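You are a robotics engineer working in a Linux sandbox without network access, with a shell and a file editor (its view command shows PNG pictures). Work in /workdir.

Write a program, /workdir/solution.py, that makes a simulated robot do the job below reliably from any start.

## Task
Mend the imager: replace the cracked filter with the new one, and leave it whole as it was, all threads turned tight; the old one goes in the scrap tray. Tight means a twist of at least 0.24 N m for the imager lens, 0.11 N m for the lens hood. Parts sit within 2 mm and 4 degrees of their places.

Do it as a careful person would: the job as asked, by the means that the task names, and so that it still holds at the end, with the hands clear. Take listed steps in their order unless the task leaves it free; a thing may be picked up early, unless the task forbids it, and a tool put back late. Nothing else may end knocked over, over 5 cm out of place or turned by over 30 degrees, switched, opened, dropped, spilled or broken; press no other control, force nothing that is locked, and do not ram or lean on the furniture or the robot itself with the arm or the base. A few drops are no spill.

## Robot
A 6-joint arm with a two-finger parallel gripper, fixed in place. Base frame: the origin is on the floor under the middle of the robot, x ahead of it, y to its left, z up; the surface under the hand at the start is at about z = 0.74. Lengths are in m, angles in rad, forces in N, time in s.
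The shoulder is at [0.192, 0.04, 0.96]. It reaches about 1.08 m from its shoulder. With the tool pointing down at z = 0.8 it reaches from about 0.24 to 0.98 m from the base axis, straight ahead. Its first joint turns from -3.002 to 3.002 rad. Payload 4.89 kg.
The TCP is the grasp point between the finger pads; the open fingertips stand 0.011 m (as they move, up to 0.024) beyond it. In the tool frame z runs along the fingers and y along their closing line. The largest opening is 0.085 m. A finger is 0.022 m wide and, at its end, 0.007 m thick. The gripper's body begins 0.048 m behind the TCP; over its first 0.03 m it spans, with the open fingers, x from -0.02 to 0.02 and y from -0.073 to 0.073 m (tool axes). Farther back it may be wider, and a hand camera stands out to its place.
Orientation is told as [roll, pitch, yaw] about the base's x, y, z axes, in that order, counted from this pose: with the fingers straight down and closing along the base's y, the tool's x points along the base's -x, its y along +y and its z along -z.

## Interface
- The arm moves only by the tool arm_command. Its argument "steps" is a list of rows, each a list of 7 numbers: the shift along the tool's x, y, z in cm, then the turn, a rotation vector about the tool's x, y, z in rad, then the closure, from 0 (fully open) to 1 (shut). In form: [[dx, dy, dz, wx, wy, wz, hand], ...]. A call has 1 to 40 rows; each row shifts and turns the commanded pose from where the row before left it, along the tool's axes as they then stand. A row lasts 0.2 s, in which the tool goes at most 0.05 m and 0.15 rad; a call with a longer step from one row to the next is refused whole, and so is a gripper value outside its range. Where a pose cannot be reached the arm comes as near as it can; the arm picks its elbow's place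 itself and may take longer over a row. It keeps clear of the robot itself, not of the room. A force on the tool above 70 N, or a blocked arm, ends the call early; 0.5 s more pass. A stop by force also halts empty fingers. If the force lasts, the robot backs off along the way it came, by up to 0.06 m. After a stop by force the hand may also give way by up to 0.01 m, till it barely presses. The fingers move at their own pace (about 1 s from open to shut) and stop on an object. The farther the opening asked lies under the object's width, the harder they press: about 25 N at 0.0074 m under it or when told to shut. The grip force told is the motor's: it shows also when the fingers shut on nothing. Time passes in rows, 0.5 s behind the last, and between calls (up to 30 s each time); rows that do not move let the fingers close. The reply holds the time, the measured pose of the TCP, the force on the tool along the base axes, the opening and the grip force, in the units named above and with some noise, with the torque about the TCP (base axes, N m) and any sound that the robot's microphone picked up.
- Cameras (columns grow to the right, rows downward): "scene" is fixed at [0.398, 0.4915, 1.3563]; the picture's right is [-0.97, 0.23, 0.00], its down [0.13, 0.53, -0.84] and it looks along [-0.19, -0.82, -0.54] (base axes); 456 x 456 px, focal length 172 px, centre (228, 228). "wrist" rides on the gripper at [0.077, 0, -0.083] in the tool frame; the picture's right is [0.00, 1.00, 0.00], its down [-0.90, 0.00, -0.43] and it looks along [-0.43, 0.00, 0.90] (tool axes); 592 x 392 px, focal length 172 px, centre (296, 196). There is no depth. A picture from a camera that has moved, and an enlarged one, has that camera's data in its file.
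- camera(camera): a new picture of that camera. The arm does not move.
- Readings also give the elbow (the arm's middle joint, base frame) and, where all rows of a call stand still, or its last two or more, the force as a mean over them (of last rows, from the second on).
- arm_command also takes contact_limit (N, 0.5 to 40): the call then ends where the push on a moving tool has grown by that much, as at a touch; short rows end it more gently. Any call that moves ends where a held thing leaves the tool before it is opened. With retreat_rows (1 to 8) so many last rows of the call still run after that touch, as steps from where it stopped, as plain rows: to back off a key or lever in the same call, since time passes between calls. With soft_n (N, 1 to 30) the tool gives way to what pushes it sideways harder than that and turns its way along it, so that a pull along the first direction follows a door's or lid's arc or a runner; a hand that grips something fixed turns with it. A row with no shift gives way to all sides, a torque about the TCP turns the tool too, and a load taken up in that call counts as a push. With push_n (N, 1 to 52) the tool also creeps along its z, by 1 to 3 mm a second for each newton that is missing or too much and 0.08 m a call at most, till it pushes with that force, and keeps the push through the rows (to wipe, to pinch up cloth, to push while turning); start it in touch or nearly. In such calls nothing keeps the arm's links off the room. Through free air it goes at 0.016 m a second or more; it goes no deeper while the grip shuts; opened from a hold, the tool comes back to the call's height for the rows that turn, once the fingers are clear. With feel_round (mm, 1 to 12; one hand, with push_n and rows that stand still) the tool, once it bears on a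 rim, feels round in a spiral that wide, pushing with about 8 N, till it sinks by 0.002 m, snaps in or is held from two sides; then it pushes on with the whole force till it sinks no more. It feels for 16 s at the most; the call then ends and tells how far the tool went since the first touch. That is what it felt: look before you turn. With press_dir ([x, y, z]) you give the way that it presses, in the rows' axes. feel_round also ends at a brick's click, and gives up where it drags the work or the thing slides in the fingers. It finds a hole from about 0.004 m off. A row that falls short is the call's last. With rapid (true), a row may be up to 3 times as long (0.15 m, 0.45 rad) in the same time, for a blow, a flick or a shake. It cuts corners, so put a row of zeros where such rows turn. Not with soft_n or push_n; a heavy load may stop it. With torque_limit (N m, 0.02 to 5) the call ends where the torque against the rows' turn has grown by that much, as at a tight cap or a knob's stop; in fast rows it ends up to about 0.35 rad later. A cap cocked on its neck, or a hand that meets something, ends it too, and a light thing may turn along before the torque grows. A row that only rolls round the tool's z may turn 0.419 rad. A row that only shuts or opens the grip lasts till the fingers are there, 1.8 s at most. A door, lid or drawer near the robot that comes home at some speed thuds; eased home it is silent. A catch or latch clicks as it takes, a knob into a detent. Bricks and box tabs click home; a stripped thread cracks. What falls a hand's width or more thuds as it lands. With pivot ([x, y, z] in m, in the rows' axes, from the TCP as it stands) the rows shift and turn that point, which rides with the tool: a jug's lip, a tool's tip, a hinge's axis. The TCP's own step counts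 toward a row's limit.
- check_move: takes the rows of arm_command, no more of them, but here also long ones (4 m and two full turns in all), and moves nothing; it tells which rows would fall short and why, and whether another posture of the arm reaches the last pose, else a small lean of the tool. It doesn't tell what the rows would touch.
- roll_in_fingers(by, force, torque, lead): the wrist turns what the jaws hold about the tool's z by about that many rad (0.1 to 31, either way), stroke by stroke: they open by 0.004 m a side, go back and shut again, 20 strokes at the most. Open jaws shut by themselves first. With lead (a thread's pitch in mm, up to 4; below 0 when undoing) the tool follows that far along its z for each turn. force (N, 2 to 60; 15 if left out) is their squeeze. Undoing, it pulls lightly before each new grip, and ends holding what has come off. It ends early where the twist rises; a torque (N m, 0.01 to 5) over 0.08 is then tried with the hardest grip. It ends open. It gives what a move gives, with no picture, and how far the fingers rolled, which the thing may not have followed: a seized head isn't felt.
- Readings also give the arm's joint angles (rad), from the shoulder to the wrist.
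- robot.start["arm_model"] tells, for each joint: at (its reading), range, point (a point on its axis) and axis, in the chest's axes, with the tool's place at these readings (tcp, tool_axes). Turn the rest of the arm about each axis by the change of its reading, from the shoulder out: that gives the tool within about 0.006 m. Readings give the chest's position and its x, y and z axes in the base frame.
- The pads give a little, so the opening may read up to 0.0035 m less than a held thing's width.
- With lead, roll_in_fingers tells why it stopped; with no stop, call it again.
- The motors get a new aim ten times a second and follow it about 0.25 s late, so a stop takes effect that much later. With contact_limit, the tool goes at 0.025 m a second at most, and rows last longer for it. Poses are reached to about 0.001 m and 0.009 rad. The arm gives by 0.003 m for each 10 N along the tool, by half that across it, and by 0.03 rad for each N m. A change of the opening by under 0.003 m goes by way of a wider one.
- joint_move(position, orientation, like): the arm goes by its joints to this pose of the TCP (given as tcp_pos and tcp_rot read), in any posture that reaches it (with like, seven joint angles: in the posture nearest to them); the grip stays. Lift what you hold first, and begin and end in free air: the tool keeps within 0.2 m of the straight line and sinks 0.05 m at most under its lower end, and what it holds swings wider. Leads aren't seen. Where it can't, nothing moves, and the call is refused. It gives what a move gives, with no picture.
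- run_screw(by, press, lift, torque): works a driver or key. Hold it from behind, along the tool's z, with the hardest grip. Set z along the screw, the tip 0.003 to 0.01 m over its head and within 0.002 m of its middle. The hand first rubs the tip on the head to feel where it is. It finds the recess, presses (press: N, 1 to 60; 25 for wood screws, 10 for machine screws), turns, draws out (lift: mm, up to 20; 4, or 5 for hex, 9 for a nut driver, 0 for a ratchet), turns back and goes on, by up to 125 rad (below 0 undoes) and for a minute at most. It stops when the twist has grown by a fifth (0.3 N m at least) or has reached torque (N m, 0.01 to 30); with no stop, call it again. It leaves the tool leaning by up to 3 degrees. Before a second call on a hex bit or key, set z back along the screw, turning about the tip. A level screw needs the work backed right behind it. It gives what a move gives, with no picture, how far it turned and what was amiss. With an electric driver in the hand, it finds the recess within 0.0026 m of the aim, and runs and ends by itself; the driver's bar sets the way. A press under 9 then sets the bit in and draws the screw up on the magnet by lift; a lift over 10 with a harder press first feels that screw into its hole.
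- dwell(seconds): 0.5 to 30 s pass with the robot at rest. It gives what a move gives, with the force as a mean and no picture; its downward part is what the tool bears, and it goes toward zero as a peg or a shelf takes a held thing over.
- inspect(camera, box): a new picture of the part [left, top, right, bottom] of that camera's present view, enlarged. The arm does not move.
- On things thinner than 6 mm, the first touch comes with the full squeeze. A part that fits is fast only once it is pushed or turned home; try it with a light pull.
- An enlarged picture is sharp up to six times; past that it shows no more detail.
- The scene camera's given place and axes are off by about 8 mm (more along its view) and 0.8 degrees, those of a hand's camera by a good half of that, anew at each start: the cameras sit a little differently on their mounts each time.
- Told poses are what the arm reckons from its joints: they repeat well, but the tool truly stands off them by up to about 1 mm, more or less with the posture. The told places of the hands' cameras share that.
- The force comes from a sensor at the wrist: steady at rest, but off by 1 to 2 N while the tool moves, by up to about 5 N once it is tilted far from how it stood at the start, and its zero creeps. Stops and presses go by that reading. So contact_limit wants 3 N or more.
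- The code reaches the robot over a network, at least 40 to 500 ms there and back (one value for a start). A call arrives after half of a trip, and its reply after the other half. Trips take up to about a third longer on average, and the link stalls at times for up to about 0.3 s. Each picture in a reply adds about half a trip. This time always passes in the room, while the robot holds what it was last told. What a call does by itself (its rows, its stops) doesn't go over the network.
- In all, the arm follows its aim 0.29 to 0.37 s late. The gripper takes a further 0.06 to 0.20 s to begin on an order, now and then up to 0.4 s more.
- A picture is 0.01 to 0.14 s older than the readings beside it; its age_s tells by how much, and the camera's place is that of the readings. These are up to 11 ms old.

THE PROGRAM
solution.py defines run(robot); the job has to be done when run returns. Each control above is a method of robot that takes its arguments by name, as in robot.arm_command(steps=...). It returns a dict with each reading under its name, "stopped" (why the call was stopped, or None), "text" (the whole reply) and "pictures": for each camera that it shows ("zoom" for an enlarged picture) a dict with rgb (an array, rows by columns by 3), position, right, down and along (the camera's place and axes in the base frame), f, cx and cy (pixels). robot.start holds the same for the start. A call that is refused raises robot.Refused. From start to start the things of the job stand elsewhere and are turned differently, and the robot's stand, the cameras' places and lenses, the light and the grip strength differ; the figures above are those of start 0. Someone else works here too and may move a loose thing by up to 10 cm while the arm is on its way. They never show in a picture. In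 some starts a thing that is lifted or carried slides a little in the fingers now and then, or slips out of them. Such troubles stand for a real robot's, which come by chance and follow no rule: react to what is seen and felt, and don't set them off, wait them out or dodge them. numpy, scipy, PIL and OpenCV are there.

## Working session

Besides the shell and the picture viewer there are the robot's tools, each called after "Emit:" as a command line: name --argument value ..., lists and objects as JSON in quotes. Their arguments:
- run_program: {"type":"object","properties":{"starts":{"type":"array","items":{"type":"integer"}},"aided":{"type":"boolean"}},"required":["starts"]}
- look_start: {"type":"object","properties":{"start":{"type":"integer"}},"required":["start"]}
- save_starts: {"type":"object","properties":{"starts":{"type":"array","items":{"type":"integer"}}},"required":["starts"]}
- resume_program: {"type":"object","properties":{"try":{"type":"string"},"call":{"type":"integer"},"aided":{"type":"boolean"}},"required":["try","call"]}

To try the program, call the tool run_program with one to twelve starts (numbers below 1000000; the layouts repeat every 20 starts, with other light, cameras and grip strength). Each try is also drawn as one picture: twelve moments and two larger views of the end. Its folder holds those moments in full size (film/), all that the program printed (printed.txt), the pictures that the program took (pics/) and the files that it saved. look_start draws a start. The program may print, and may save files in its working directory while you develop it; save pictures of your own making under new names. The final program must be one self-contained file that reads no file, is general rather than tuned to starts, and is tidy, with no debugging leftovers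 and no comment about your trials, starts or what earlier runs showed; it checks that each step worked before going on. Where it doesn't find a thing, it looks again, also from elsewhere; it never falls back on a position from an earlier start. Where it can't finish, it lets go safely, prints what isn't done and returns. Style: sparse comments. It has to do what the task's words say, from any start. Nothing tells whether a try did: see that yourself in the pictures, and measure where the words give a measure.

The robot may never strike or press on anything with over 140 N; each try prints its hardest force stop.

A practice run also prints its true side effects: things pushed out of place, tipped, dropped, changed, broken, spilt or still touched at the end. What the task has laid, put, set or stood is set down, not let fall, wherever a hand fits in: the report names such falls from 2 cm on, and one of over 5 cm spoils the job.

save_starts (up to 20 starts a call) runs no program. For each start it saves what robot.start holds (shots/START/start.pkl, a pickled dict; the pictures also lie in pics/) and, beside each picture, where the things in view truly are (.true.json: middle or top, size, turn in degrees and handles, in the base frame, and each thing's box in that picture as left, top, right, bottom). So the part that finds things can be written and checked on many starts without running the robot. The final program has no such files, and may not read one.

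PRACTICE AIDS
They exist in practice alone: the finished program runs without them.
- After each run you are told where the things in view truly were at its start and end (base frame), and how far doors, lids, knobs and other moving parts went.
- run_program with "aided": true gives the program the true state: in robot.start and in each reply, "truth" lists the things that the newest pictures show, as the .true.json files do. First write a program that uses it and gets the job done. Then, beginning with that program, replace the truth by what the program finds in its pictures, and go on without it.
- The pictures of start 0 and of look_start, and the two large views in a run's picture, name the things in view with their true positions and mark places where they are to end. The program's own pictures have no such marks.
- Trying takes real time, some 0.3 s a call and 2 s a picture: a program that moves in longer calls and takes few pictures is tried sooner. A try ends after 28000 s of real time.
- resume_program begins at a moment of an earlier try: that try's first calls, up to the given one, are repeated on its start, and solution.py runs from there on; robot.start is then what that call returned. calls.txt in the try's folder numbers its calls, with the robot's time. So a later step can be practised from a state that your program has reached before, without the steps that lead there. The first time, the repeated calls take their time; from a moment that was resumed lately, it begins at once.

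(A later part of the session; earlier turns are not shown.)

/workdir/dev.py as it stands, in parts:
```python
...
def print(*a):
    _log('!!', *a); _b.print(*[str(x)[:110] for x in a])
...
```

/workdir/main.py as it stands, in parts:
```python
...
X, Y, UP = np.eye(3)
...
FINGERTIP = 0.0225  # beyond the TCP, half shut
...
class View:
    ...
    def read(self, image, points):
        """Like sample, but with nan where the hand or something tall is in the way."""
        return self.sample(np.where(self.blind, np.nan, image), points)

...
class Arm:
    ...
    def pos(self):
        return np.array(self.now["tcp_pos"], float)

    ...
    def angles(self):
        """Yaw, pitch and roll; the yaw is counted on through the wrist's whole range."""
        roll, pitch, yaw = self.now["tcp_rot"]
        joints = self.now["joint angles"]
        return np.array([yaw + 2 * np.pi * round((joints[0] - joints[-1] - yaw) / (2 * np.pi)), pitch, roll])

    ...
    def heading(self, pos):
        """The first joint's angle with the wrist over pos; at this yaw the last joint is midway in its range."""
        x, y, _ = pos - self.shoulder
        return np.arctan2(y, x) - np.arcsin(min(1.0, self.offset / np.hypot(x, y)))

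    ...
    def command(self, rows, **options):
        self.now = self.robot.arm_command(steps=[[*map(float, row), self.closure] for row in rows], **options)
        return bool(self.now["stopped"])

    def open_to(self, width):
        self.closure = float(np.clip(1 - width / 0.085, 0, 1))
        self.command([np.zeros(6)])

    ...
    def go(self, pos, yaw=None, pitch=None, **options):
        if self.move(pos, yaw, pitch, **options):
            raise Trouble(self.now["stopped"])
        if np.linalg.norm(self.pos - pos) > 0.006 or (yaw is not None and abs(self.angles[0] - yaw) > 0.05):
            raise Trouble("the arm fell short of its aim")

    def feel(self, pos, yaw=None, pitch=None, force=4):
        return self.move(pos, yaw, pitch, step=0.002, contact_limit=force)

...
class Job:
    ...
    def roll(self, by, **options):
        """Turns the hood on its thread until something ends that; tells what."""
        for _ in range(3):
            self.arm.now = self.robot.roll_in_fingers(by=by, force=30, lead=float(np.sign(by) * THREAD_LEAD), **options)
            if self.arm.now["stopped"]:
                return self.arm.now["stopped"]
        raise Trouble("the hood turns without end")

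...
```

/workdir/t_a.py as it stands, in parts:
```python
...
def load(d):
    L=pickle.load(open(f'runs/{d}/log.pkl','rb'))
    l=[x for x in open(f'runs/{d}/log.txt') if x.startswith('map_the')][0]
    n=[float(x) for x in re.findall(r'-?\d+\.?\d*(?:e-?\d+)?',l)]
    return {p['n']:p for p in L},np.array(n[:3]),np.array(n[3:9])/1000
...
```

Emit:
resume_program --try "runs/024_start317" --call 175

```text
start 317: the program ran to its end; ended at 689 s after 44 calls; force stops 0; side effects: none; picture: runs/028_start317/film.png
truly, at the start (base frame, m): new filter middle [0.281, 0.67, 0.747], turned -130.0 degrees; lamp ring middle [0.394, 0.735, 0.803], turned -90.0 degrees; imager lens middle [0.394, 0.735, 0.832], turned -90.0 degrees; lens hood middle [0.394, 0.735, 0.864], turned -90.0 degrees; scrap tray inside top [0.384, 0.91, 0.744], turned 90.0 degrees; brown mailer back wall middle [0.415, 0.165, 0.741], turned to -0.0 degrees (shut 90.0, open 0.0); brown mailer lid middle [0.491, 0.165, 0.741], turned to -0.0 degrees (shut 90.0, open 0.0); brown mailer right back ear middle [0.413, 0.05, 0.741], turned to 0.0 degrees (shut 90.0, open 0.0); brown mailer middle [0.338, 0.165, 0.741], turned -90.0 degrees; brown mailer right lid wing middle [0.492, 0.058, 0.741], turned to 0.0 degrees (shut 90.0, open 0.0); brown mailer tuck flap middle [0.564, 0.165, 0.741], turned to -0.0 degrees (shut 90.0, open 0.0); brown mailer left lid wing middle [0.492, 0.272, 0.741], turned to 0.0 degrees (shut 90.0, open 0.0); brown mailer left back ear middle [0.413, 0.28, 0.741], turned to 0.0 degrees (shut 90.0, open 0.0); brown mailer right outer wall middle [0.338, 0.043, 0.741], turned to -0.0 degrees (shut 90.0, open 0.0); brown mailer right wall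 top middle [0.338, 0.015, 0.741], turned to -0.0 degrees (shut 90.0, open 0.0); brown mailer left outer wall middle [0.338, 0.287, 0.741], turned to -0.0 degrees (shut 90.0, open 0.0)
truly, at the end (base frame, m): new filter middle [0.394, 0.735, 0.861], turned -125.0 degrees; lamp ring middle [0.394, 0.735, 0.803], turned -90.0 degrees; imager lens middle [0.394, 0.735, 0.832], turned -90.0 degrees; lens hood middle [0.304, 0.665, 0.758], turned 65.0 degrees; scrap tray inside top [0.384, 0.91, 0.744], turned 90.0 degrees; leaflet middle [0.615, 0.804, 0.873], turned -70.0 degrees; scrap tray middle [0.384, 0.91, 0.753], turned -90.0 degrees; loan battery middle [0.464, 0.433, 0.753], turned -2.0 degrees; brown mailer left inner wall middle [0.338, 0.343, 0.741], turned to 0.0 degrees (shut 90.0, open 0.0)
truly, parts that move: brown mailer back wall turns from 90 (shut) to 0 (open) degrees: -0 at the start, -0 to -0 on the way, -0 at the end; brown mailer lid turns from 90 (shut) to 0 (open) degrees: -0 at the start, -0 to -0 on the way, -0 at the end; brown mailer right back ear turns from 90 (shut) to 0 (open) degrees: 0 at the start, 0 to 0 on the way, 0 at the end; brown mailer right lid wing turns from 90 (shut) to 0 (open) degrees: 0 at the start, 0 to 0 on the way, 0 at the end; brown mailer tuck flap turns from 90 (shut) to 0 (open) degrees: -0 at the start, -0 to -0 on the way, -0 at the end; brown mailer left lid wing turns from 90 (shut) to 0 (open) degrees: 0 at the start, 0 to 0 on the way, 0 at the end; brown mailer left back ear turns from 90 (shut) to 0 (open) degrees: 0 at the start, 0 to 0 on the way, 0 at the end; brown mailer right outer wall turns from 90 (shut) to 0 (open) degrees: -0 at the start, -0 to -0 on the way, -0 at the end
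hood width 0.0496 undoing twist [0.02, 0.21, 0.21, 0.21, 0.03, 0.04, 0.02, 0.03, 0.05, 0.03, 0.04, 0.03, 0.04, 0.04, 0.04, 0.03]
it has come off its thread and is still held
lens width 0.0409 undoing twist [0.0, 0.22, 0.24, 0.23, 0.43]
```

Emit:
resume_program --try "runs/024_start319" --call 180

```text
start 319: the program ran to its end; ended at 581 s after 43 calls; force stops 0; side effects: none; picture: runs/029_start319/film.png
truly, at the start (base frame, m): new filter middle [0.34, 0.475, 0.747], turned -70.0 degrees; lamp ring middle [0.444, 0.635, 0.803], turned -90.0 degrees; imager lens middle [0.444, 0.635, 0.832], turned -90.0 degrees; lens hood middle [0.444, 0.635, 0.864], turned -90.0 degrees; cracked filter middle [0.444, 0.635, 0.861], turned -90.0 degrees; scrap tray inside top [0.434, 0.81, 0.744], turned 90.0 degrees; loan battery middle [0.514, 0.333, 0.753], turned -2.0 degrees; brown mailer left inner wall middle [0.388, 0.243, 0.741], turned to 0.0 degrees (shut 90.0, open 0.0); brown mailer left wall top middle [0.388, 0.215, 0.741], turned to -0.0 degrees (shut 90.0, open 0.0); brown mailer left outer wall middle [0.388, 0.187, 0.741], turned to -0.0 degrees (shut 90.0, open 0.0); brown mailer left back ear middle [0.463, 0.18, 0.741], turned to 0.0 degrees (shut 90.0, open 0.0); brown mailer left front ear middle [0.313, 0.18, 0.741], turned to -0.0 degrees (shut 90.0, open 0.0); leaflet middle [0.654, 0.609, 0.873], turned -109.0 degrees; brown mailer left lid wing middle [0.542, 0.172, 0.741], turned to 0.0 degrees (shut 90.0, open 0.0)
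truly, at the end (base frame, m): new filter middle [0.444, 0.635, 0.861], turned -68.0 degrees; lamp ring middle [0.444, 0.635, 0.803], turned -90.0 degrees; imager lens middle [0.444, 0.635, 0.832], turned -90.0 degrees; lens hood middle [0.354, 0.565, 0.758], turned 154.0 degrees; cracked filter middle [0.434, 0.811, 0.751], turned -108.0 degrees; scrap tray inside top [0.434, 0.81, 0.744], turned 90.0 degrees; leaflet middle [0.654, 0.609, 0.873], turned -109.0 degrees; scrap tray middle [0.434, 0.81, 0.753], turned -90.0 degrees; loan battery middle [0.514, 0.333, 0.753], turned -2.0 degrees; brown mailer left inner wall middle [0.388, 0.243, 0.741], turned to 0.0 degrees (shut 90.0, open 0.0)
truly, parts that move: brown mailer left inner wall turns from 90 (shut) to 0 (open) degrees: 0 at the start, 0 to 0 on the way, 0 at the end; brown mailer left wall top turns from 90 (shut) to 0 (open) degrees: -0 at the start, -0 to -0 on the way, -0 at the end; brown mailer left outer wall turns from 90 (shut) to 0 (open) degrees: -0 at the start, -0 to -0 on the way, -0 at the end; brown mailer left back ear turns from 90 (shut) to 0 (open) degrees: 0 at the start, 0 to 0 on the way, 0 at the end; brown mailer left front ear turns from 90 (shut) to 0 (open) degrees: -0 at the start, -0 to -0 on the way, -0 at the end; brown mailer left lid wing turns from 90 (shut) to 0 (open) degrees: 0 at the start, 0 to 0 on the way, 0 at the end; brown mailer front wall turns from 90 (shut) to 0 (open) degrees: 0 at the start, 0 to 0 on the way, 0 at the end
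hood width 0.0501 undoing twist [0.01, 0.19, 0.2, 0.01, 0.02, 0.02, 0.02, 0.01, 0.01, 0.01, 0.02, 0.02, 0.02, 0.03, 0.02, 0.02]
it has come off its thread and is still held
lens width 0.0408 undoing twist [0.02, 0.23, 0.23, 0.45]
```

```bash
cd /workdir && cat > devhold.py <<'E'


def run(robot):
    arm = Arm(robot)
    axis = np.append(arm.pos[:2], 0.74)

    def regrip():
        grip = axis + (0.116 + FINGERTIP) * UP
        arm.open_to(0.066)
        arm.go(arm.pos, arm.heading(grip), 0)
        arm.go(grip, contact_limit=8)
        arm.command([np.zeros(6)] * 3)
        rest = arm.now["wrist_torque"][2]
        arm.open_to(0.038)
        return rest

    def turn(step, count, limit, rest):
        out, y0 = [], arm.angles[0]
        for _ in range(count):
            arm.command([[0, 0, 0, 0, 0, step], np.zeros(6), np.zeros(6)])
            t = arm.now["wrist_torque"][2] - rest
            out.append(f"{1000 * (y0 - arm.angles[0]):.0f}:{100 * t:.0f}/{arm.now['contact_force'][2]:.0f}")
            if abs(t) > limit:
                break
        print("turn", step, " ".join(out))

    rest = regrip()
    turn(0.004, 30, 0.3, rest)
    turn(-0.009, 40, 0.6, rest)
    turn(0.009, 80, 0.3, rest)
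    turn(-0.009, 30, 0.6, rest)
    arm.open_to(0.066)
E
cat main.py devhold.py > solution.py; sed -n 60,66p runs/024_start317/calls.txt;  sed -n 139,150p runs/024_start317/calls.txt
```

```text
60 102.6 s arm_command
61 103.9 s arm_command
62 104.3 s inspect
63 108.0 s arm_command
64 182.7 s roll_in_fingers
65 202.9 s roll_in_fingers
66 204.2 s arm_command
139 344.1 s arm_command
140 345.4 s arm_command
141 415.4 s roll_in_fingers
142 442.6 s roll_in_fingers
143 444.0 s arm_command
144 447.3 s arm_command
145 449.0 s arm_command
146 450.9 s arm_command
147 452.6 s arm_command
148 454.2 s arm_command
149 455.9 s arm_command
150 457.6 s arm_command
```

Emit:
resume_program --try "runs/024_start317" --call 63

```text
start 317: the program ran to its end; ended at 319 s after 125 calls; force stops 0; side effects: none; picture: runs/030_start317/film.png
truly, at the start (base frame, m): new filter middle [0.281, 0.67, 0.747], turned -130.0 degrees; lamp ring middle [0.394, 0.735, 0.803], turned -90.0 degrees; imager lens middle [0.394, 0.735, 0.832], turned -90.0 degrees; lens hood middle [0.394, 0.735, 0.864], turned -90.0 degrees; scrap tray inside top [0.384, 0.91, 0.744], turned 90.0 degrees; brown mailer back wall middle [0.415, 0.165, 0.741], turned to -0.0 degrees (shut 90.0, open 0.0); brown mailer lid middle [0.491, 0.165, 0.741], turned to -0.0 degrees (shut 90.0, open 0.0); brown mailer right back ear middle [0.413, 0.05, 0.741], turned to 0.0 degrees (shut 90.0, open 0.0); brown mailer middle [0.338, 0.165, 0.741], turned -90.0 degrees; brown mailer right lid wing middle [0.492, 0.058, 0.741], turned to 0.0 degrees (shut 90.0, open 0.0); brown mailer tuck flap middle [0.564, 0.165, 0.741], turned to -0.0 degrees (shut 90.0, open 0.0); brown mailer left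 lid wing middle [0.492, 0.272, 0.741], turned to 0.0 degrees (shut 90.0, open 0.0); brown mailer left back ear middle [0.413, 0.28, 0.741], turned to 0.0 degrees (shut 90.0, open 0.0); brown mailer right outer wall middle [0.338, 0.043, 0.741], turned to -0.0 degrees (shut 90.0, open 0.0); brown mailer right wall top middle [0.338, 0.015, 0.741], turned to -0.0 degrees (shut 90.0, open 0.0); brown mailer left outer wall middle [0.338, 0.287, 0.741], turned to -0.0 degrees (shut 90.0, open 0.0)
truly, at the end (base frame, m): new filter middle [0.281, 0.67, 0.747], turned -130.0 degrees; lamp ring middle [0.394, 0.735, 0.803], turned -90.0 degrees; imager lens middle [0.394, 0.735, 0.832], turned -90.0 degrees; lens hood middle [0.394, 0.735, 0.864], turned -76.0 degrees; cracked filter middle [0.394, 0.735, 0.861], turned -90.0 degrees; scrap tray inside top [0.384, 0.91, 0.744], turned 90.0 degrees; scrap tray middle [0.384, 0.91, 0.753], turned -90.0 degrees; leaflet middle [0.615, 0.804, 0.873], turned -70.0 degrees; loan battery middle [0.464, 0.433, 0.753], turned -2.0 degrees; brown mailer left inner wall middle [0.338, 0.343, 0.741], turned to 0.0 degrees (shut 90.0, open 0.0)
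truly, parts that move: brown mailer back wall turns from 90 (shut) to 0 (open) degrees: -0 at the start, -0 to -0 on the way, -0 at the end; brown mailer lid turns from 90 (shut) to 0 (open) degrees: -0 at the start, -0 to -0 on the way, -0 at the end; brown mailer right back ear turns from 90 (shut) to 0 (open) degrees: 0 at the start, 0 to 0 on the way, 0 at the end; brown mailer right lid wing turns from 90 (shut) to 0 (open) degrees: 0 at the start, 0 to 0 on the way, 0 at the end; brown mailer tuck flap turns from 90 (shut) to 0 (open) degrees: -0 at the start, -0 to -0 on the way, -0 at the end; brown mailer left lid wing turns from 90 (shut) to 0 (open) degrees: 0 at the start, 0 to 0 on the way, 0 at the end; brown mailer left back ear turns from 90 (shut) to 0 (open) degrees: 0 at the start, 0 to 0 on the way, 0 at the end; brown mailer right outer wall turns from 90 (shut) to 0 (open) degrees: -0 at the start, -0 to -0 on the way, -0 at the end
turn 0.004 2:-4/2 4:20/0 6:16/0 7:26/0 9:24/1 10:55/1
turn -0.009 1:32/0 -1:6/-0 -3:-17/0 -15:-20/0 -26:-20/1 -36:-20/0 -47:-21/0 -47:-21/1 -57:-21/0 -67:-21/0 -80:-20/-0 -90:-22/0 -101:-21/0 -101:-19/0 -111:-20/0 -123:-19/0 -132:-21/1 -144:-19/0 -148:-19/0 -160:-17/0 -174:-18/0 -177:-17/-0 -188:-15/0 -200:-17/0 -206:-14/0 -217:-15/0 -223:-15/0 -237:-15/0 -240:-14/0 -253:-15/0 -267:-8/0 -272:-14/0 -279:-14/0 -293:-14/0 -296:-11/1 -310:-12/1 -313:-12/0 -328:-12/0 -333:-11/0 -347:-11/0
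turn 0.009 7:8/0 14:9/0 21:9/0 28:7/0 39:10/0 46:9/0 61:9/1 69:11/1 74:11/0 88:12/0 93:11/0 101:4/0 108:12/0 123:15/1 127:13/0 136:12/0 145:14/0 159:10/1 164:11/1 174:11/0 180:16/0 194:15/0 199:14/0 208:15/0 222:14/1 227:15/0 241:15/1 245:18/1 257:19/-0 260:20/1 273:20/1 283:20/0 288:20/1 301:18/0 308:20/-0 318:18/0 330:20/0 332:19/0 344:19/0 356:20/0 358:21/0 370:20/0 376:39/1
turn -0.009 -1:9/0 -4:-17/1 -4:-17/0 -15:-20/0 -25:-20/0 -36:-19/0 -48:-20/0 -49:-20/0 -60:-20/0 -70:-21/0 -82:-20/1 -93:-21/-0 -104:-21/1 -104:-21/0 -114:-21/0 -124:-20/0 -137:-19/0 -149:-18/0 -150:-19/0 -163:-17/0 -173:-16/0 -180:-18/0 -192:-16/0 -198:-16/1 -210:-16/1 -217:-16/0 -229:-15/0 -238:-14/-0 -243:-14/0 -257:-13/-0
```

Emit:
resume_program --try "runs/024_start317" --call 175

```text
start 317: the program ran to its end; ended at 704 s after 120 calls; force stops 0; side effects: none; picture: runs/031_start317/film.png
truly, at the start (base frame, m): new filter middle [0.281, 0.67, 0.747], turned -130.0 degrees; lamp ring middle [0.394, 0.735, 0.803], turned -90.0 degrees; imager lens middle [0.394, 0.735, 0.832], turned -90.0 degrees; lens hood middle [0.394, 0.735, 0.864], turned -90.0 degrees; scrap tray inside top [0.384, 0.91, 0.744], turned 90.0 degrees; brown mailer back wall middle [0.415, 0.165, 0.741], turned to -0.0 degrees (shut 90.0, open 0.0); brown mailer lid middle [0.491, 0.165, 0.741], turned to -0.0 degrees (shut 90.0, open 0.0); brown mailer right back ear middle [0.413, 0.05, 0.741], turned to 0.0 degrees (shut 90.0, open 0.0); brown mailer middle [0.338, 0.165, 0.741], turned -90.0 degrees; brown mailer right lid wing middle [0.492, 0.058, 0.741], turned to 0.0 degrees (shut 90.0, open 0.0); brown mailer tuck flap middle [0.564, 0.165, 0.741], turned to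 -0.0 degrees (shut 90.0, open 0.0); brown mailer left lid wing middle [0.492, 0.272, 0.741], turned to 0.0 degrees (shut 90.0, open 0.0); brown mailer left back ear middle [0.413, 0.28, 0.741], turned to 0.0 degrees (shut 90.0, open 0.0); brown mailer right outer wall middle [0.338, 0.043, 0.741], turned to -0.0 degrees (shut 90.0, open 0.0); brown mailer right wall top middle [0.338, 0.015, 0.741], turned to -0.0 degrees (shut 90.0, open 0.0); brown mailer left outer wall middle [0.338, 0.287, 0.741], turned to -0.0 degrees (shut 90.0, open 0.0)
truly, at the end (base frame, m): new filter middle [0.394, 0.735, 0.861], turned -126.0 degrees; lamp ring middle [0.394, 0.735, 0.803], turned -90.0 degrees; imager lens middle [0.394, 0.735, 0.832], turned -90.0 degrees; lens hood middle [0.394, 0.735, 0.864], turned -73.0 degrees; cracked filter middle [0.382, 0.911, 0.751], turned 99.0 degrees; scrap tray inside top [0.384, 0.91, 0.744], turned 90.0 degrees; scrap tray middle [0.384, 0.91, 0.753], turned -90.0 degrees; leaflet middle [0.615, 0.804, 0.873], turned -70.0 degrees; loan battery middle [0.464, 0.433, 0.753], turned -2.0 degrees; brown mailer left inner wall middle [0.338, 0.343, 0.741], turned to 0.0 degrees (shut 90.0, open 0.0)
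truly, parts that move: brown mailer back wall turns from 90 (shut) to 0 (open) degrees: -0 at the start, -0 to -0 on the way, -0 at the end; brown mailer lid turns from 90 (shut) to 0 (open) degrees: -0 at the start, -0 to -0 on the way, -0 at the end; brown mailer right back ear turns from 90 (shut) to 0 (open) degrees: 0 at the start, 0 to 0 on the way, 0 at the end; brown mailer right lid wing turns from 90 (shut) to 0 (open) degrees: 0 at the start, 0 to 0 on the way, 0 at the end; brown mailer tuck flap turns from 90 (shut) to 0 (open) degrees: -0 at the start, -0 to -0 on the way, -0 at the end; brown mailer left lid wing turns from 90 (shut) to 0 (open) degrees: 0 at the start, 0 to 0 on the way, 0 at the end; brown mailer left back ear turns from 90 (shut) to 0 (open) degrees: 0 at the start, 0 to 0 on the way, 0 at the end; brown mailer right outer wall turns from 90 (shut) to 0 (open) degrees: -0 at the start, -0 to -0 on the way, -0 at the end
turn 0.004 1:21/3 1:22/3 1:22/3 1:51/3
turn -0.009 0:30/3 0:5/3 -3:-19/3 -20:-2/4 -28:-3/3 -36:-3/4 -45:-2/4 -53:-2/3 -61:-2/4 -75:-3/4 -83:-3/3 -92:-3/3 -99:-2/4 -108:-2/3 -116:-3/4 -131:-3/4 -139:-3/4 -146:-2/4 -155:-2/3 -162:-1/4 -171:-2/4 -179:-2/3 -192:-4/3 -200:-3/4 -207:-2/3 -209:-20/4 -219:-20/4 -232:-20/3 -242:-20/3 -253:-20/4 -253:-19/4 -265:-21/4 -276:-19/3 -286:-19/3 -298:-19/4 -300:-20/4 -312:-18/3 -323:-18/3 -335:-17/3 -338:-17/3
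turn 0.009 2:-1/3 5:18/3 10:18/3 24:19/3 28:18/4 40:19/3 52:20/3 56:19/4 66:20/4 78:21/3 80:21/4 92:20/3 103:20/4 115:20/3 118:20/4 129:20/3 146:2/3 155:2/4 164:4/4 171:2/4 179:3/4 188:1/4 195:2/3 209:2/3 216:1/1 225:3/4 232:2/2 240:3/4 249:2/0 263:4/0 270:3/0 279:2/1 288:3/1 295:2/1 309:3/0 317:3/0 324:4/0 333:3/0 338:14/0 340:54/0
turn -0.009 -2:30/1 -2:6/1 -5:-18/1 -22:-1/1 -31:-1/0 -38:-1/1 -47:-2/0 -56:-2/1 -63:-1/0 -77:-1/0 -85:-1/0 -94:0/1 -101:-1/1 -110:-2/1 -119:-2/3 -130:-1/1 -139:0/4 -148:0/1 -155:-1/3 -164:-2/4 -178:-1/4 -185:-1/4 -192:-1/4 -201:-2/4 -210:-1/3 -214:-19/2 -225:-20/3 -236:-19/3 -239:-20/3 -250:-20/3
```

```bash
cd /workdir && cat > t_g.py <<'E'
import glob,re,os,pickle,numpy as np
def nums(l): return [float(x) for x in re.findall(r'(?<![a-z\d])-?\d+\.?\d*(?:e-?\d+)?',l)]
rows=[]
for d in sorted(glob.glob('runs/0*')):
    if not os.path.exists(d+'/log.txt'): continue
    L=open(d+'/log.txt').read().split('\n')
    tw=[i for i,l in enumerate(L) if l.startswith('twist')]
    if not tw: continue
    i=tw[-1]; t=nums(L[i])
    low=[l for l in L[:i] if l.startswith('lower')][-1]
    sl=[l for l in L[:i] if l.startswith('see_load')][-1]
    k=max(j for j,l in enumerate(L[:i]) if l.startswith('lower'))
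    stops=[l for l in L[k-6:k] if 'stopped' in l]
    F=re.search(r'F=\[(.*?)\]',stops[-1]).group(1) if stops else ''
    rolled=[nums(l)[-1] for l in L[k:i] if 'fingers rolled' in l]
    nlow=sum(abs(x)<0.09 for x in t); nhi=sum(0.13<x<0.27 for x in t)
    s=''.join('.' if abs(x)<0.09 else '+' if x<0.13 else 'o' if x<0.27 else '#' for x in t)
    n=nums(sl)
    rows.append((nlow>2,f"{d[5:]:14} low{nums(low)[0]*1e3:5.1f} F={F:18} x{n[0]*1e3:5.1f} y{n[1]*1e3:5.1f} z{n[2]*1e3:6.1f} tilt{np.degrees(n[3]):5.1f} rolled {sum(rolled):.2f} {s}"))
for c,r in sorted(rows): print(r)
E
python t_g.py
```

```text
018_start63    low  3.6 F=0.4, -0.1, 0.7     x  0.5 y -0.3 z  -3.6 tilt  1.0 rolled 18.33 oooooooooooooooo#
018_start64    low  1.5 F=0.7, 0.3, 0.6      x  0.2 y -0.6 z   9.8 tilt  1.9 rolled 18.66 ooooooooooooo#
018_start71    low -0.6 F=0.1, -0.4, 0.2     x -0.6 y  0.5 z  -3.8 tilt  0.3 rolled 18.80 oooo#
019_start100   low -0.1 F=0.1, -0.7, 0.5     x -0.5 y  0.3 z  -3.6 tilt  0.0 rolled 18.64 ooooooooooooooooooooo#
019_start105   low -0.3 F=-0.2, -0.8, 0.0    x -0.8 y -0.3 z  -3.3 tilt  0.3 rolled 18.73 oooooooooooo#
019_start106   low -0.0 F=0.1, 0.4, 0.2      x -1.2 y  0.3 z  -4.2 tilt  0.1 rolled 18.73 oooooooooooo##
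019_start111   low  3.4 F=-0.9, -1.3, 0.3    x  0.4 y -0.6 z  -7.9 tilt  0.1 rolled 18.69 oooooooooooooooooooo#
019_start114   low -0.1 F=0.2, 0.0, 1.0      x  1.6 y  0.3 z  -3.1 tilt  0.4 rolled 18.87 oooooooo#
022_start205   low -0.1 F=0.1, 0.1, 0.3      x -0.9 y -0.3 z  -8.0 tilt -0.4 rolled 18.62 ooooooooooooooo#
022_start208   low -0.3 F=-1.2, 0.2, 1.4     x  0.2 y -0.4 z  -3.2 tilt -0.4 rolled 18.48 oooooooooooooo#
023_start214   low -0.1 F=-0.1, 0.1, 1.6     x -0.5 y -0.3 z  -3.7 tilt -0.6 rolled 18.85 oooooooooo#
023_start216   low -0.0 F=0.0, -0.2, 1.1     x -1.9 y -0.1 z  -5.8 tilt -0.1 rolled 18.75 ooooooooooooooooooo#
024_start304   low -0.0 F=0.2, -1.0, -0.3    x -0.1 y -0.3 z  -2.1 tilt -0.3 rolled 18.59 ooooooooooo#
024_start306   low -0.1 F=0.4, 0.5, 0.2      x  0.3 y -0.5 z  -3.4 tilt  0.4 rolled 18.83 oooooooo#
024_start309   low -2.3 F=1.5, -0.2, 0.2     x -0.1 y  0.1 z -16.2 tilt -0.0 rolled 18.31 oooooooooooooooooo#
024_start311   low -0.0 F=0.9, 1.6, 1.0      x -0.6 y  0.1 z  -9.4 tilt  0.3 rolled 18.85 ooooooooooooooo#
024_start313   low  3.7 F=-0.5, -1.0, 0.0    x -0.3 y -0.3 z  -2.9 tilt  0.0 rolled 19.08 oooooooooooooo#
024_start315   low -0.3 F=0.6, 0.4, 1.2      x -0.5 y -0.4 z  -3.6 tilt  0.0 rolled 18.78 oooooooooooooo#
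018_start61    low  0.2 F=-0.3, 0.2, 0.8     x  0.2 y -0.2 z  -9.3 tilt -0.3 rolled 18.75 .....##
018_start69    low  1.7 F=-1.4, -0.8, 0.0    x -0.9 y -0.4 z  -4.3 tilt -0.5 rolled 19.60 oo......oooooooo#
018_start77    low  0.1 F=-0.7, 0.0, 1.2     x  0.1 y  0.6 z  -3.4 tilt -0.1 rolled 18.48 oo.....oooooooo#
019_start102   low  3.0 F=-0.1, 0.4, 0.2     x  0.1 y -0.8 z  -2.7 tilt  0.7 rolled 18.94 ......+##
019_start108   low  0.1 F=0.2, 0.9, -0.3     x  0.5 y -0.5 z  -3.2 tilt  0.5 rolled 18.68 .oo................o#
019_start113   low  3.4 F=0.0, -0.3, 0.2     x  0.0 y -0.4 z  -4.1 tilt -0.2 rolled 18.69 oo..........ooooooooo#
019_start118   low  3.6 F=0.1, 0.9, 0.1      x  0.1 y -0.2 z  -3.1 tilt -0.1 rolled 18.48 oooooooo............#
022_start206   low -0.1 F=0.6, 0.5, 0.5      x -0.5 y  0.2 z  -3.0 tilt  0.4 rolled 18.31 ooooooooooooo.o....oo#
023_start213   low -0.2 F=1.9, -0.2, 1.8     x -1.6 y  0.3 z  -5.6 tilt -2.5 rolled 19.06 ...+o#
023_start219   low  0.3 F=0.4, -0.8, 0.6     x  0.4 y -0.5 z  -2.9 tilt  0.5 rolled 18.52 oooooooooooo.......................o#
024_start303   low  0.4 F=-0.1, 0.8, 0.2     x -0.1 y -0.2 z  -3.3 tilt -0.4 rolled 18.74 .......o##
024_start312   low  0.6 F=0.7, 0.2, 0.5      x  0.3 y  0.2 z  -3.4 tilt -0.0 rolled 18.76 ....o#
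024_start317   low -0.1 F=0.2, 0.3, 0.9      x  0.2 y -0.2 z  -9.1 tilt  0.2 rolled 18.71 ooo....................#
024_start319   low  0.2 F=-0.3, 0.2, -0.1    x  0.2 y  0.4 z  -3.3 tilt  0.1 rolled 18.52 oooooooooo.....................+o#
```

```bash
cd /workdir && cat > devhold.py <<'E'


class Probe:
    def __init__(s, robot):
        s.robot, s.arm = robot, Arm(robot)
        s.axis = np.append(s.arm.pos[:2], 0.74)
        s.job = Job.__new__(Job)
        s.job.robot, s.job.arm = robot, s.arm

    def regrip(s, turn=0.0, z=0.116):
        arm, grip = s.arm, s.axis + (z + FINGERTIP) * UP
        arm.open_to(0.066)
        arm.go(arm.pos, arm.heading(grip) + turn, 0)
        arm.go(grip, contact_limit=8)
        arm.command([np.zeros(6)] * 3)
        s.rest = arm.now["wrist_torque"][2]
        arm.open_to(0.038)

    def turn(s, step, count, limit=0.3, label=""):
        arm, out, y0 = s.arm, [], s.arm.angles[0]
        for _ in range(count):
            arm.command([[0, 0, 0, 0, 0, step], np.zeros(6), np.zeros(6)])
            t = arm.now["wrist_torque"][2] - s.rest
            out.append(f"{100 * t:.0f}")
            if abs(t) > limit and t * step > 0:
                break
        print(label, "turn", step, f"by {1000 * (y0 - arm.angles[0]):.0f}:", " ".join(out), "F", arm.now["contact_force"], "T", arm.now["wrist_torque"])

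    def shift(s, x, y, z):
        s.arm.command([[x / 10, y / 10, z / 10, 0, 0, 0], np.zeros(6), np.zeros(6)])


def run(robot):
    p = Probe(robot)
    p.regrip()
    p.turn(-0.018, 6)
    for name, d in (("down", (0, 0, 3)), ("up", (0, 0, -3)), ("x+", (1.5, 0, 0)), ("x-", (-1.5, 0, 0)), ("y+", (0, 1.5, 0))):
        p.shift(*d)
        p.turn(0.018, 3, label=name)
        p.turn(-0.018, 3, label=name)
        p.shift(*(-np.array(d)))
    p.regrip(1.0)
    p.turn(0.018, 20, label="new grip")
    p.turn(-0.03, 30, label="back")
    p.turn(0.018, 70, label="forward")
    p.arm.open_to(0.066)
E
cat main.py devhold.py > solution.py
```

```text
(no output)
```

Emit:
resume_program --try "runs/024_start317" --call 175

```text
start 317: the program ran to its end; ended at 750 s after 147 calls; force stops 0; side effects: none; picture: runs/032_start317/film.png
truly, at the start (base frame, m): new filter middle [0.281, 0.67, 0.747], turned -130.0 degrees; lamp ring middle [0.394, 0.735, 0.803], turned -90.0 degrees; imager lens middle [0.394, 0.735, 0.832], turned -90.0 degrees; lens hood middle [0.394, 0.735, 0.864], turned -90.0 degrees; scrap tray inside top [0.384, 0.91, 0.744], turned 90.0 degrees; brown mailer back wall middle [0.415, 0.165, 0.741], turned to -0.0 degrees (shut 90.0, open 0.0); brown mailer lid middle [0.491, 0.165, 0.741], turned to -0.0 degrees (shut 90.0, open 0.0); brown mailer right back ear middle [0.413, 0.05, 0.741], turned to 0.0 degrees (shut 90.0, open 0.0); brown mailer middle [0.338, 0.165, 0.741], turned -90.0 degrees; brown mailer right lid wing middle [0.492, 0.058, 0.741], turned to 0.0 degrees (shut 90.0, open 0.0); brown mailer tuck flap middle [0.564, 0.165, 0.741], turned to -0.0 degrees (shut 90.0, open 0.0); brown mailer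 left lid wing middle [0.492, 0.272, 0.741], turned to 0.0 degrees (shut 90.0, open 0.0); brown mailer left back ear middle [0.413, 0.28, 0.741], turned to 0.0 degrees (shut 90.0, open 0.0); brown mailer right outer wall middle [0.338, 0.043, 0.741], turned to -0.0 degrees (shut 90.0, open 0.0); brown mailer right wall top middle [0.338, 0.015, 0.741], turned to -0.0 degrees (shut 90.0, open 0.0); brown mailer left outer wall middle [0.338, 0.287, 0.741], turned to -0.0 degrees (shut 90.0, open 0.0)
truly, at the end (base frame, m): new filter middle [0.394, 0.735, 0.861], turned -126.0 degrees; lamp ring middle [0.394, 0.735, 0.803], turned -90.0 degrees; imager lens middle [0.394, 0.735, 0.832], turned -90.0 degrees; lens hood middle [0.394, 0.735, 0.864], turned -87.0 degrees; cracked filter middle [0.382, 0.911, 0.751], turned 99.0 degrees; scrap tray inside top [0.384, 0.91, 0.744], turned 90.0 degrees; scrap tray middle [0.384, 0.91, 0.753], turned -90.0 degrees; leaflet middle [0.615, 0.804, 0.873], turned -70.0 degrees; loan battery middle [0.464, 0.433, 0.753], turned -2.0 degrees; brown mailer left inner wall middle [0.338, 0.343, 0.741], turned to 0.0 degrees (shut 90.0, open 0.0)
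truly, parts that move: brown mailer back wall turns from 90 (shut) to 0 (open) degrees: -0 at the start, -0 to -0 on the way, -0 at the end; brown mailer lid turns from 90 (shut) to 0 (open) degrees: -0 at the start, -0 to -0 on the way, -0 at the end; brown mailer right back ear turns from 90 (shut) to 0 (open) degrees: 0 at the start, 0 to 0 on the way, 0 at the end; brown mailer right lid wing turns from 90 (shut) to 0 (open) degrees: 0 at the start, 0 to 0 on the way, 0 at the end; brown mailer tuck flap turns from 90 (shut) to 0 (open) degrees: -0 at the start, -0 to -0 on the way, -0 at the end; brown mailer left lid wing turns from 90 (shut) to 0 (open) degrees: 0 at the start, 0 to 0 on the way, 0 at the end; brown mailer left back ear turns from 90 (shut) to 0 (open) degrees: 0 at the start, 0 to 0 on the way, 0 at the end; brown mailer right outer wall turns from 90 (shut) to 0 (open) degrees: -0 at the start, -0 to -0 on the way, -0 at the end
 turn -0.018 by -109: -2 -1 -2 -2 -3 -2 F [0.8, -0.5, 3.4] T [0.03, 0.03, -0.01]
down turn 0.018 by 51: 3 1 2 F [0.0, -0.9, 9.1] T [-0.08, 0.01, 0.03]
down turn -0.018 by -47: -2 -2 -2 F [0.7, -1.4, 9.5] T [0.01, 0.1, -0.01]
up turn 0.018 by 50: 2 3 2 F [-0.1, -0.2, -5.2] T [-0.03, 0.0, 0.03]
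up turn -0.018 by -50: -3 -3 -2 F [0.3, -0.4, -5.3] T [-0.02, 0.04, -0.01]
x+ turn 0.018 by 52: 3 3 2 F [1.2, 4.2, 0.2] T [-0.12, -0.28, 0.03]
x+ turn -0.018 by -50: -3 -2 -2 F [1.2, 3.7, 0.6] T [-0.01, -0.36, -0.01]
x- turn 0.018 by 50: 2 0 1 F [-1.8, -3.0, 1.8] T [-0.1, -0.26, 0.02]
x- turn -0.018 by -49: -2 -1 -1 F [-0.3, -4.1, 0.5] T [-0.16, -0.27, 0.0]
y+ turn 0.018 by 52: 1 1 2 F [4.8, -2.1, 0.7] T [-0.28, -0.06, 0.03]
y+ turn -0.018 by -52: -3 -2 -1 F [3.9, -3.5, 0.7] T [-0.01, -0.23, 0.0]
new grip turn 0.018 by 128: 2 3 2 0 3 4 6 47 F [4.1, 2.0, 1.6] T [-0.06, 0.07, 0.48]
back turn -0.03 by -889: -3 -2 -2 -2 -3 -3 -6 -20 -21 -20 -17 -16 -15 -14 -11 -10 -10 -2 -1 -1 -3 -2 -2 -3 -2 -3 -1 -2 -3 -3 F [3.4, 1.4, 0.8] T [-0.03, 0.02, -0.02]
forward turn 0.018 by 922: 4 2 3 3 3 2 3 1 1 3 2 1 2 3 3 4 3 1 3 3 2 0 6 7 9 11 9 12 15 12 13 14 17 14 16 16 20 16 18 19 1 3 2 2 3 2 0 2 2 1 1 38 F [4.0, 1.4, 1.9] T [0.04, 0.26, 0.39]
```

```bash
cd /workdir && python - <<'E'
s=open('devhold.py').read()
s=s[:s.index('def run(robot):')]
open('devhold_base.py','w').write(s+'''
    def classify(s, label):
        s.regrip(1.0)
        s.turn(0.018, 60, label=label)
        s.turn(-0.025, 16, label=label)


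''')
open('devhold.py','w').write('''
def run(robot):
    p = Probe(robot)
    arm = p.arm
    grip = p.axis + (0.116 + FINGERTIP) * UP
    for k in range(3):
        arm.open_to(0.064)
        arm.go(grip + 0.002 * UP, pitch=0, contact_limit=8)
        print(p.job.roll(24, torque=0.15), arm.now["text"][-300:].replace("\\n", " | ") if k == 0 else "")
        p.classify(f"fit {k}")
        arm.open_to(0.064)
        if k < 2:
            print(p.job.roll(-24))
            arm.open_to(0.038)
            arm.go(arm.pos + 0.01 * UP)
            arm.go(np.append(p.axis[:2], arm.pos[2]), arm.heading(grip) + k, 0)
            arm.feel(grip - 0.005 * UP)
            print("set on at", arm.pos - grip)
''')
E
cat main.py devhold_base.py devhold.py > solution.py
```

```text
(no output)
```

Emit:
resume_program --try "runs/024_start317" --call 138

```text
start 317: the program ran to its end; ended at 1033 s after 121 calls; force stops 0; side effects: none; picture: runs/033_start317/film.png
truly, at the start (base frame, m): new filter middle [0.281, 0.67, 0.747], turned -130.0 degrees; lamp ring middle [0.394, 0.735, 0.803], turned -90.0 degrees; imager lens middle [0.394, 0.735, 0.832], turned -90.0 degrees; lens hood middle [0.394, 0.735, 0.864], turned -90.0 degrees; scrap tray inside top [0.384, 0.91, 0.744], turned 90.0 degrees; brown mailer back wall middle [0.415, 0.165, 0.741], turned to -0.0 degrees (shut 90.0, open 0.0); brown mailer lid middle [0.491, 0.165, 0.741], turned to -0.0 degrees (shut 90.0, open 0.0); brown mailer right back ear middle [0.413, 0.05, 0.741], turned to 0.0 degrees (shut 90.0, open 0.0); brown mailer middle [0.338, 0.165, 0.741], turned -90.0 degrees; brown mailer right lid wing middle [0.492, 0.058, 0.741], turned to 0.0 degrees (shut 90.0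, open 0.0); brown mailer tuck flap middle [0.564, 0.165, 0.741], turned to -0.0 degrees (shut 90.0, open 0.0); brown mailer left lid wing middle [0.492, 0.272, 0.741], turned to 0.0 degrees (shut 90.0, open 0.0); brown mailer left back ear middle [0.413, 0.28, 0.741], turned to 0.0 degrees (shut 90.0, open 0.0); brown mailer right outer wall middle [0.338, 0.043, 0.741], turned to -0.0 degrees (shut 90.0, open 0.0); brown mailer right wall top middle [0.338, 0.015, 0.741], turned to -0.0 degrees (shut 90.0, open 0.0); brown mailer left outer wall middle [0.338, 0.287, 0.741], turned to -0.0 degrees (shut 90.0, open 0.0)
truly, at the end (base frame, m): new filter middle [0.394, 0.735, 0.861], turned -126.0 degrees; lamp ring middle [0.394, 0.735, 0.803], turned -90.0 degrees; imager lens middle [0.394, 0.735, 0.832], turned -90.0 degrees; lens hood middle [0.394, 0.735, 0.864], turned -111.0 degrees; cracked filter middle [0.385, 0.912, 0.751], turned 105.0 degrees; scrap tray inside top [0.384, 0.91, 0.744], turned 90.0 degrees; scrap tray middle [0.384, 0.91, 0.753], turned -90.0 degrees; leaflet middle [0.615, 0.804, 0.873], turned -70.0 degrees; loan battery middle [0.464, 0.433, 0.753], turned -2.0 degrees; brown mailer left inner wall middle [0.338, 0.343, 0.741], turned to 0.0 degrees (shut 90.0, open 0.0)
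truly, parts that move: brown mailer back wall turns from 90 (shut) to 0 (open) degrees: -0 at the start, -0 to -0 on the way, -0 at the end; brown mailer lid turns from 90 (shut) to 0 (open) degrees: -0 at the start, -0 to -0 on the way, -0 at the end; brown mailer right back ear turns from 90 (shut) to 0 (open) degrees: 0 at the start, 0 to 0 on the way, 0 at the end; brown mailer right lid wing turns from 90 (shut) to 0 (open) degrees: 0 at the start, 0 to 0 on the way, 0 at the end; brown mailer tuck flap turns from 90 (shut) to 0 (open) degrees: -0 at the start, -0 to -0 on the way, -0 at the end; brown mailer left lid wing turns from 90 (shut) to 0 (open) degrees: 0 at the start, 0 to 0 on the way, 0 at the end; brown mailer left back ear turns from 90 (shut) to 0 (open) degrees: 0 at the start, 0 to 0 on the way, 0 at the end; brown mailer right outer wall turns from 90 (shut) to 0 (open) degrees: -0 at the start, -0 to -0 on the way, -0 at the end
the twist at the wrist rose to the torque asked for _force: 0.1 | joint angles: [0.977, 0.859, 0.0, 1.011, 1.869, 1.571, 0.677] | elbow: [0.234, 0.271, 1.2379] | chest position: [0.0002, -0.0, 0.9602] | chest axes: [[1.0, 0.0, 0.0], [0.0, 1.0, 0.0], [0.0, 0.0, 1.0]] | fingers rolled: 1.868 | strokes: 3 | stopped: the twist at the wrist rose to the torque asked for
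fit 0 turn 0.018 by 86: 2 2 2 20 34 F [0.7, 0.5, 3.2] T [0.0, -0.01, 0.35]
fit 0 turn -0.025 by -386: -2 -3 -3 -3 -3 -3 -2 -20 -20 -19 -19 -17 -16 -15 -14 -13 F [0.2, 0.4, 3.5] T [-0.05, -0.06, -0.12]
it has come off its thread and is still held
set on at [ 0.     -0.0003  0.0049]
the twist at the wrist rose to the torque asked for 
fit 1 turn 0.018 by 251: 16 18 19 17 17 19 0 1 1 0 1 2 1 9 56 F [0.9, 0.1, 0.6] T [-0.06, 0.06, 0.59]
fit 1 turn -0.025 by -379: 4 -4 -5 -4 -4 -4 -18 -15 -21 -21 -21 -19 -19 -16 -17 -15 F [0.0, -0.1, 0.5] T [0.01, -0.04, -0.12]
it has come off its thread and is still held
set on at [ 0.0004 -0.0002  0.0049]
the twist at the wrist rose to the torque asked for 
fit 2 turn 0.018 by 181: 17 17 18 18 18 18 20 18 19 21 42 F [0.3, -0.2, 0.7] T [-0.04, 0.04, 0.44]
fit 2 turn -0.025 by -380: -16 -19 -19 -18 -21 -18 -17 -17 -14 -13 -13 -11 -2 -2 -2 -1 F [3.5, 0.6, 0.6] T [-0.23, 0.11, 0.01]
```

```bash
cd /workdir && cat > devhold.py <<'E'

def run(robot):
    p = Probe(robot)
    p.regrip(-0.5)
    p.turn(-0.012, 70, label="undo")
    p.turn(0.012, 80, label="redo")
    p.arm.open_to(0.066)
E
cat main.py devhold_base.py devhold.py > solution.py; tail -2 runs/019_start113/calls.txt; tail -2 runs/018_start77/calls.txt; tail -2 runs/024_start311/calls.txt; python - <<'E'
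import pickle
for d in ('019_start113','018_start77','024_start311'):
    L=pickle.load(open(f'runs/{d}/log.pkl','rb'))
    print(d,[(p['n'],t['yaw'],t['centre']) for p in L for t in (p['truth'] or []) if t['name']=='lens hood'][-2:])
E
```

```text
166 441.6 s arm_command
167 443.5 s arm_command
162 429.3 s arm_command
163 431.1 s arm_command
168 435.5 s arm_command
169 437.3 s arm_command
019_start113 [(128, 18.0, [0.444, 0.585, 0.87]), (130, 21.0, [0.444, 0.585, 0.866])]
018_start77 [(129, 2.0, [0.394, 0.735, 0.9]), (132, 2.0, [0.394, 0.735, 0.866])]
024_start311 [(135, -75.0, [0.394, 0.735, 0.9]), (138, -75.0, [0.394, 0.735, 0.866])]
```

Emit:
resume_program --try "runs/018_start77" --call 162

```text
start 77: the program ran to its end; ended at 640 s after 147 calls; force stops 0; side effects: none; picture: runs/034_start77/film.png
truly, at the start (base frame, m): new filter middle [0.281, 0.67, 0.747], turned -130.0 degrees; lamp ring middle [0.394, 0.735, 0.803], turned -90.0 degrees; imager lens middle [0.394, 0.735, 0.832], turned -90.0 degrees; lens hood middle [0.394, 0.735, 0.864], turned -90.0 degrees; cracked filter middle [0.394, 0.735, 0.861], turned -90.0 degrees; brown mailer left back ear middle [0.413, 0.28, 0.741], turned to 0.0 degrees (shut 90.0, open 0.0); brown mailer back wall middle [0.415, 0.165, 0.741], turned to -0.0 degrees (shut 90.0, open 0.0); brown mailer left outer wall middle [0.338, 0.287, 0.741], turned to -0.0 degrees (shut 90.0, open 0.0); brown mailer left lid wing middle [0.492, 0.272, 0.741], turned to 0.0 degrees (shut 90.0, open 0.0); brown mailer middle [0.338, 0.165, 0.741], turned -90.0 degrees; brown mailer lid middle [0.491, 0.165, 0.741], turned to -0.0 degrees (shut 90.0, open 0.0); brown mailer left wall top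 middle [0.338, 0.315, 0.741], turned to -0.0 degrees (shut 90.0, open 0.0); brown mailer left inner wall middle [0.338, 0.343, 0.741], turned to 0.0 degrees (shut 90.0, open 0.0); brown mailer left front ear middle [0.263, 0.28, 0.741], turned to -0.0 degrees (shut 90.0, open 0.0); brown mailer front wall middle [0.261, 0.165, 0.741], turned to 0.0 degrees (shut 90.0, open 0.0); brown mailer tuck flap middle [0.564, 0.165, 0.741], turned to -0.0 degrees (shut 90.0, open 0.0)
truly, at the end (base frame, m): new filter middle [0.394, 0.735, 0.861], turned -126.0 degrees; lamp ring middle [0.394, 0.735, 0.803], turned -90.0 degrees; imager lens middle [0.394, 0.735, 0.832], turned -90.0 degrees; lens hood middle [0.394, 0.735, 0.864], turned 1.0 degrees; cracked filter middle [0.385, 0.907, 0.751], turned 158.0 degrees; scrap tray inside top [0.384, 0.91, 0.744], turned 90.0 degrees; scrap tray middle [0.384, 0.91, 0.753], turned -90.0 degrees; leaflet middle [0.615, 0.804, 0.873], turned -70.0 degrees; loan battery middle [0.464, 0.433, 0.753], turned -2.0 degrees; brown mailer left inner wall middle [0.338, 0.343, 0.741], turned to 0.0 degrees (shut 90.0, open 0.0)
truly, parts that move: brown mailer left back ear turns from 90 (shut) to 0 (open) degrees: 0 at the start, 0 to 0 on the way, 0 at the end; brown mailer back wall turns from 90 (shut) to 0 (open) degrees: -0 at the start, -0 to -0 on the way, -0 at the end; brown mailer left outer wall turns from 90 (shut) to 0 (open) degrees: -0 at the start, -0 to -0 on the way, -0 at the end; brown mailer left lid wing turns from 90 (shut) to 0 (open) degrees: 0 at the start, 0 to 0 on the way, 0 at the end; brown mailer lid turns from 90 (shut) to 0 (open) degrees: -0 at the start, -0 to -0 on the way, -0 at the end;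 brown mailer left wall top turns from 90 (shut) to 0 (open) degrees: -0 at the start, -0 to -0 on the way, -0 at the end; brown mailer left inner wall turns from 90 (shut) to 0 (open) degrees: 0 at the start, 0 to 0 on the way, 0 at the end; brown mailer left front ear turns from 90 (shut) to 0 (open) degrees: -0 at the start, -0 to -0 on the way, -0 at the end
undo turn -0.012 by -836: -18 -21 -21 -20 -21 -22 -22 -21 0 -2 -1 -2 -2 -18 -17 -15 -16 -16 -14 -16 -15 -14 -14 -14 -11 -12 -12 -12 -10 -11 -9 -8 -7 -8 -8 -6 -6 -6 -5 -4 -4 -3 -4 -3 -2 -1 -1 -1 -4 -1 -4 -3 -5 -4 -2 -3 -1 -2 -5 -4 -5 -4 -4 -5 -3 -3 -4 -2 -2 -3 F [-0.1, 0.7, 0.4] T [-0.1, -0.04, -0.01]
redo turn 0.012 by 838: 1 1 2 1 2 2 3 3 3 2 1 2 -2 2 0 2 0 1 1 1 2 2 1 2 3 2 1 2 0 2 4 4 4 4 8 6 7 7 8 9 11 8 8 10 10 10 10 10 13 13 13 13 14 14 13 14 15 -2 -1 0 2 1 10 20 19 19 19 19 19 21 32 F [0.4, 0.4, 0.3] T [-0.09, 0.03, 0.34]
```

Emit:
resume_program --try "runs/024_start311" --call 168

```text
start 311: the program ran to its end; ended at 652 s after 151 calls; force stops 0; side effects: none; picture: runs/035_start311/film.png
truly, at the start (base frame, m): new filter middle [0.507, 0.564, 0.747], turned 108.0 degrees; imager lens middle [0.394, 0.735, 0.832], turned -90.0 degrees; lens hood middle [0.394, 0.735, 0.864], turned -90.0 degrees; scrap tray inside top [0.271, 0.614, 0.744], turned 39.0 degrees
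truly, at the end (base frame, m): new filter middle [0.394, 0.735, 0.861], turned 106.0 degrees; lamp ring middle [0.394, 0.735, 0.803], turned -90.0 degrees; imager lens middle [0.394, 0.735, 0.832], turned -90.0 degrees; lens hood middle [0.394, 0.735, 0.864], turned -76.0 degrees; cracked filter middle [0.271, 0.615, 0.751], turned 154.0 degrees; scrap tray inside top [0.271, 0.614, 0.744], turned 39.0 degrees; leaflet middle [0.569, 0.823, 0.873], turned -94.0 degrees; scrap tray middle [0.271, 0.614, 0.753], turned -141.0 degrees; loan battery middle [0.464, 0.433, 0.753], turned -2.0 degrees; brown mailer left inner wall middle [0.338, 0.343, 0.741], turned to 0.0 degrees (shut 90.0, open 0.0)
truly, parts that move: brown mailer left inner wall turns from 90 (shut) to 0 (open) degrees: 0 at the start, 0 to 0 on the way, 0 at the end; brown mailer left front ear turns from 90 (shut) to 0 (open) degrees: -0 at the start, -0 to -0 on the way, -0 at the end; brown mailer left outer wall turns from 90 (shut) to 0 (open) degrees: -0 at the start, -0 to -0 on the way, -0 at the end; brown mailer left back ear turns from 90 (shut) to 0 (open) degrees: 0 at the start, 0 to 0 on the way, 0 at the end; brown mailer front wall turns from 90 (shut) to 0 (open) degrees: 0 at the start, 0 to 0 on the way, 0 at the end; brown mailer left lid wing turns from 90 (shut) to 0 (open) degrees: 0 at the start, 0 to 0 on the way, 0 at the end; brown mailer lid turns from 90 (shut) to 0 (open) degrees: -0 at the start, -0 to -0 on the way, -0 at the end; brown mailer tuck flap turns from 90 (shut) to 0 (open) degrees: -0 at the start, -0 to -0 on the way, -0 at the end
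undo turn -0.012 by -840: -18 -21 -20 -20 -18 -20 -20 -19 -22 -20 -20 -20 -17 -15 -18 -16 -15 -14 -2 -4 -4 -4 -3 -2 -3 -4 -1 -4 -8 -7 -7 -8 -8 -7 -7 -6 -6 -4 -4 -1 -4 -4 -3 -3 -4 -4 -6 -5 -2 -4 -5 -5 -5 -5 -5 -5 -5 -5 -4 -4 -3 -4 -4 -2 -1 1 -4 -4 -5 -3 F [-1.4, 4.0, 1.9] T [-0.01, 0.59, -0.03]
redo turn 0.012 by 877: -1 -1 0 0 -1 0 1 -1 -1 0 0 0 1 3 3 2 0 0 0 0 -2 -1 0 -1 -1 0 0 -4 0 2 2 2 1 1 1 2 2 3 3 4 6 5 6 -4 -1 -1 0 0 0 0 -5 -2 -1 4 12 14 14 12 14 12 14 16 15 18 16 14 17 15 15 17 17 17 16 29 75 F [-2.1, 2.3, 4.7] T [0.42, 0.33, 0.75]
```

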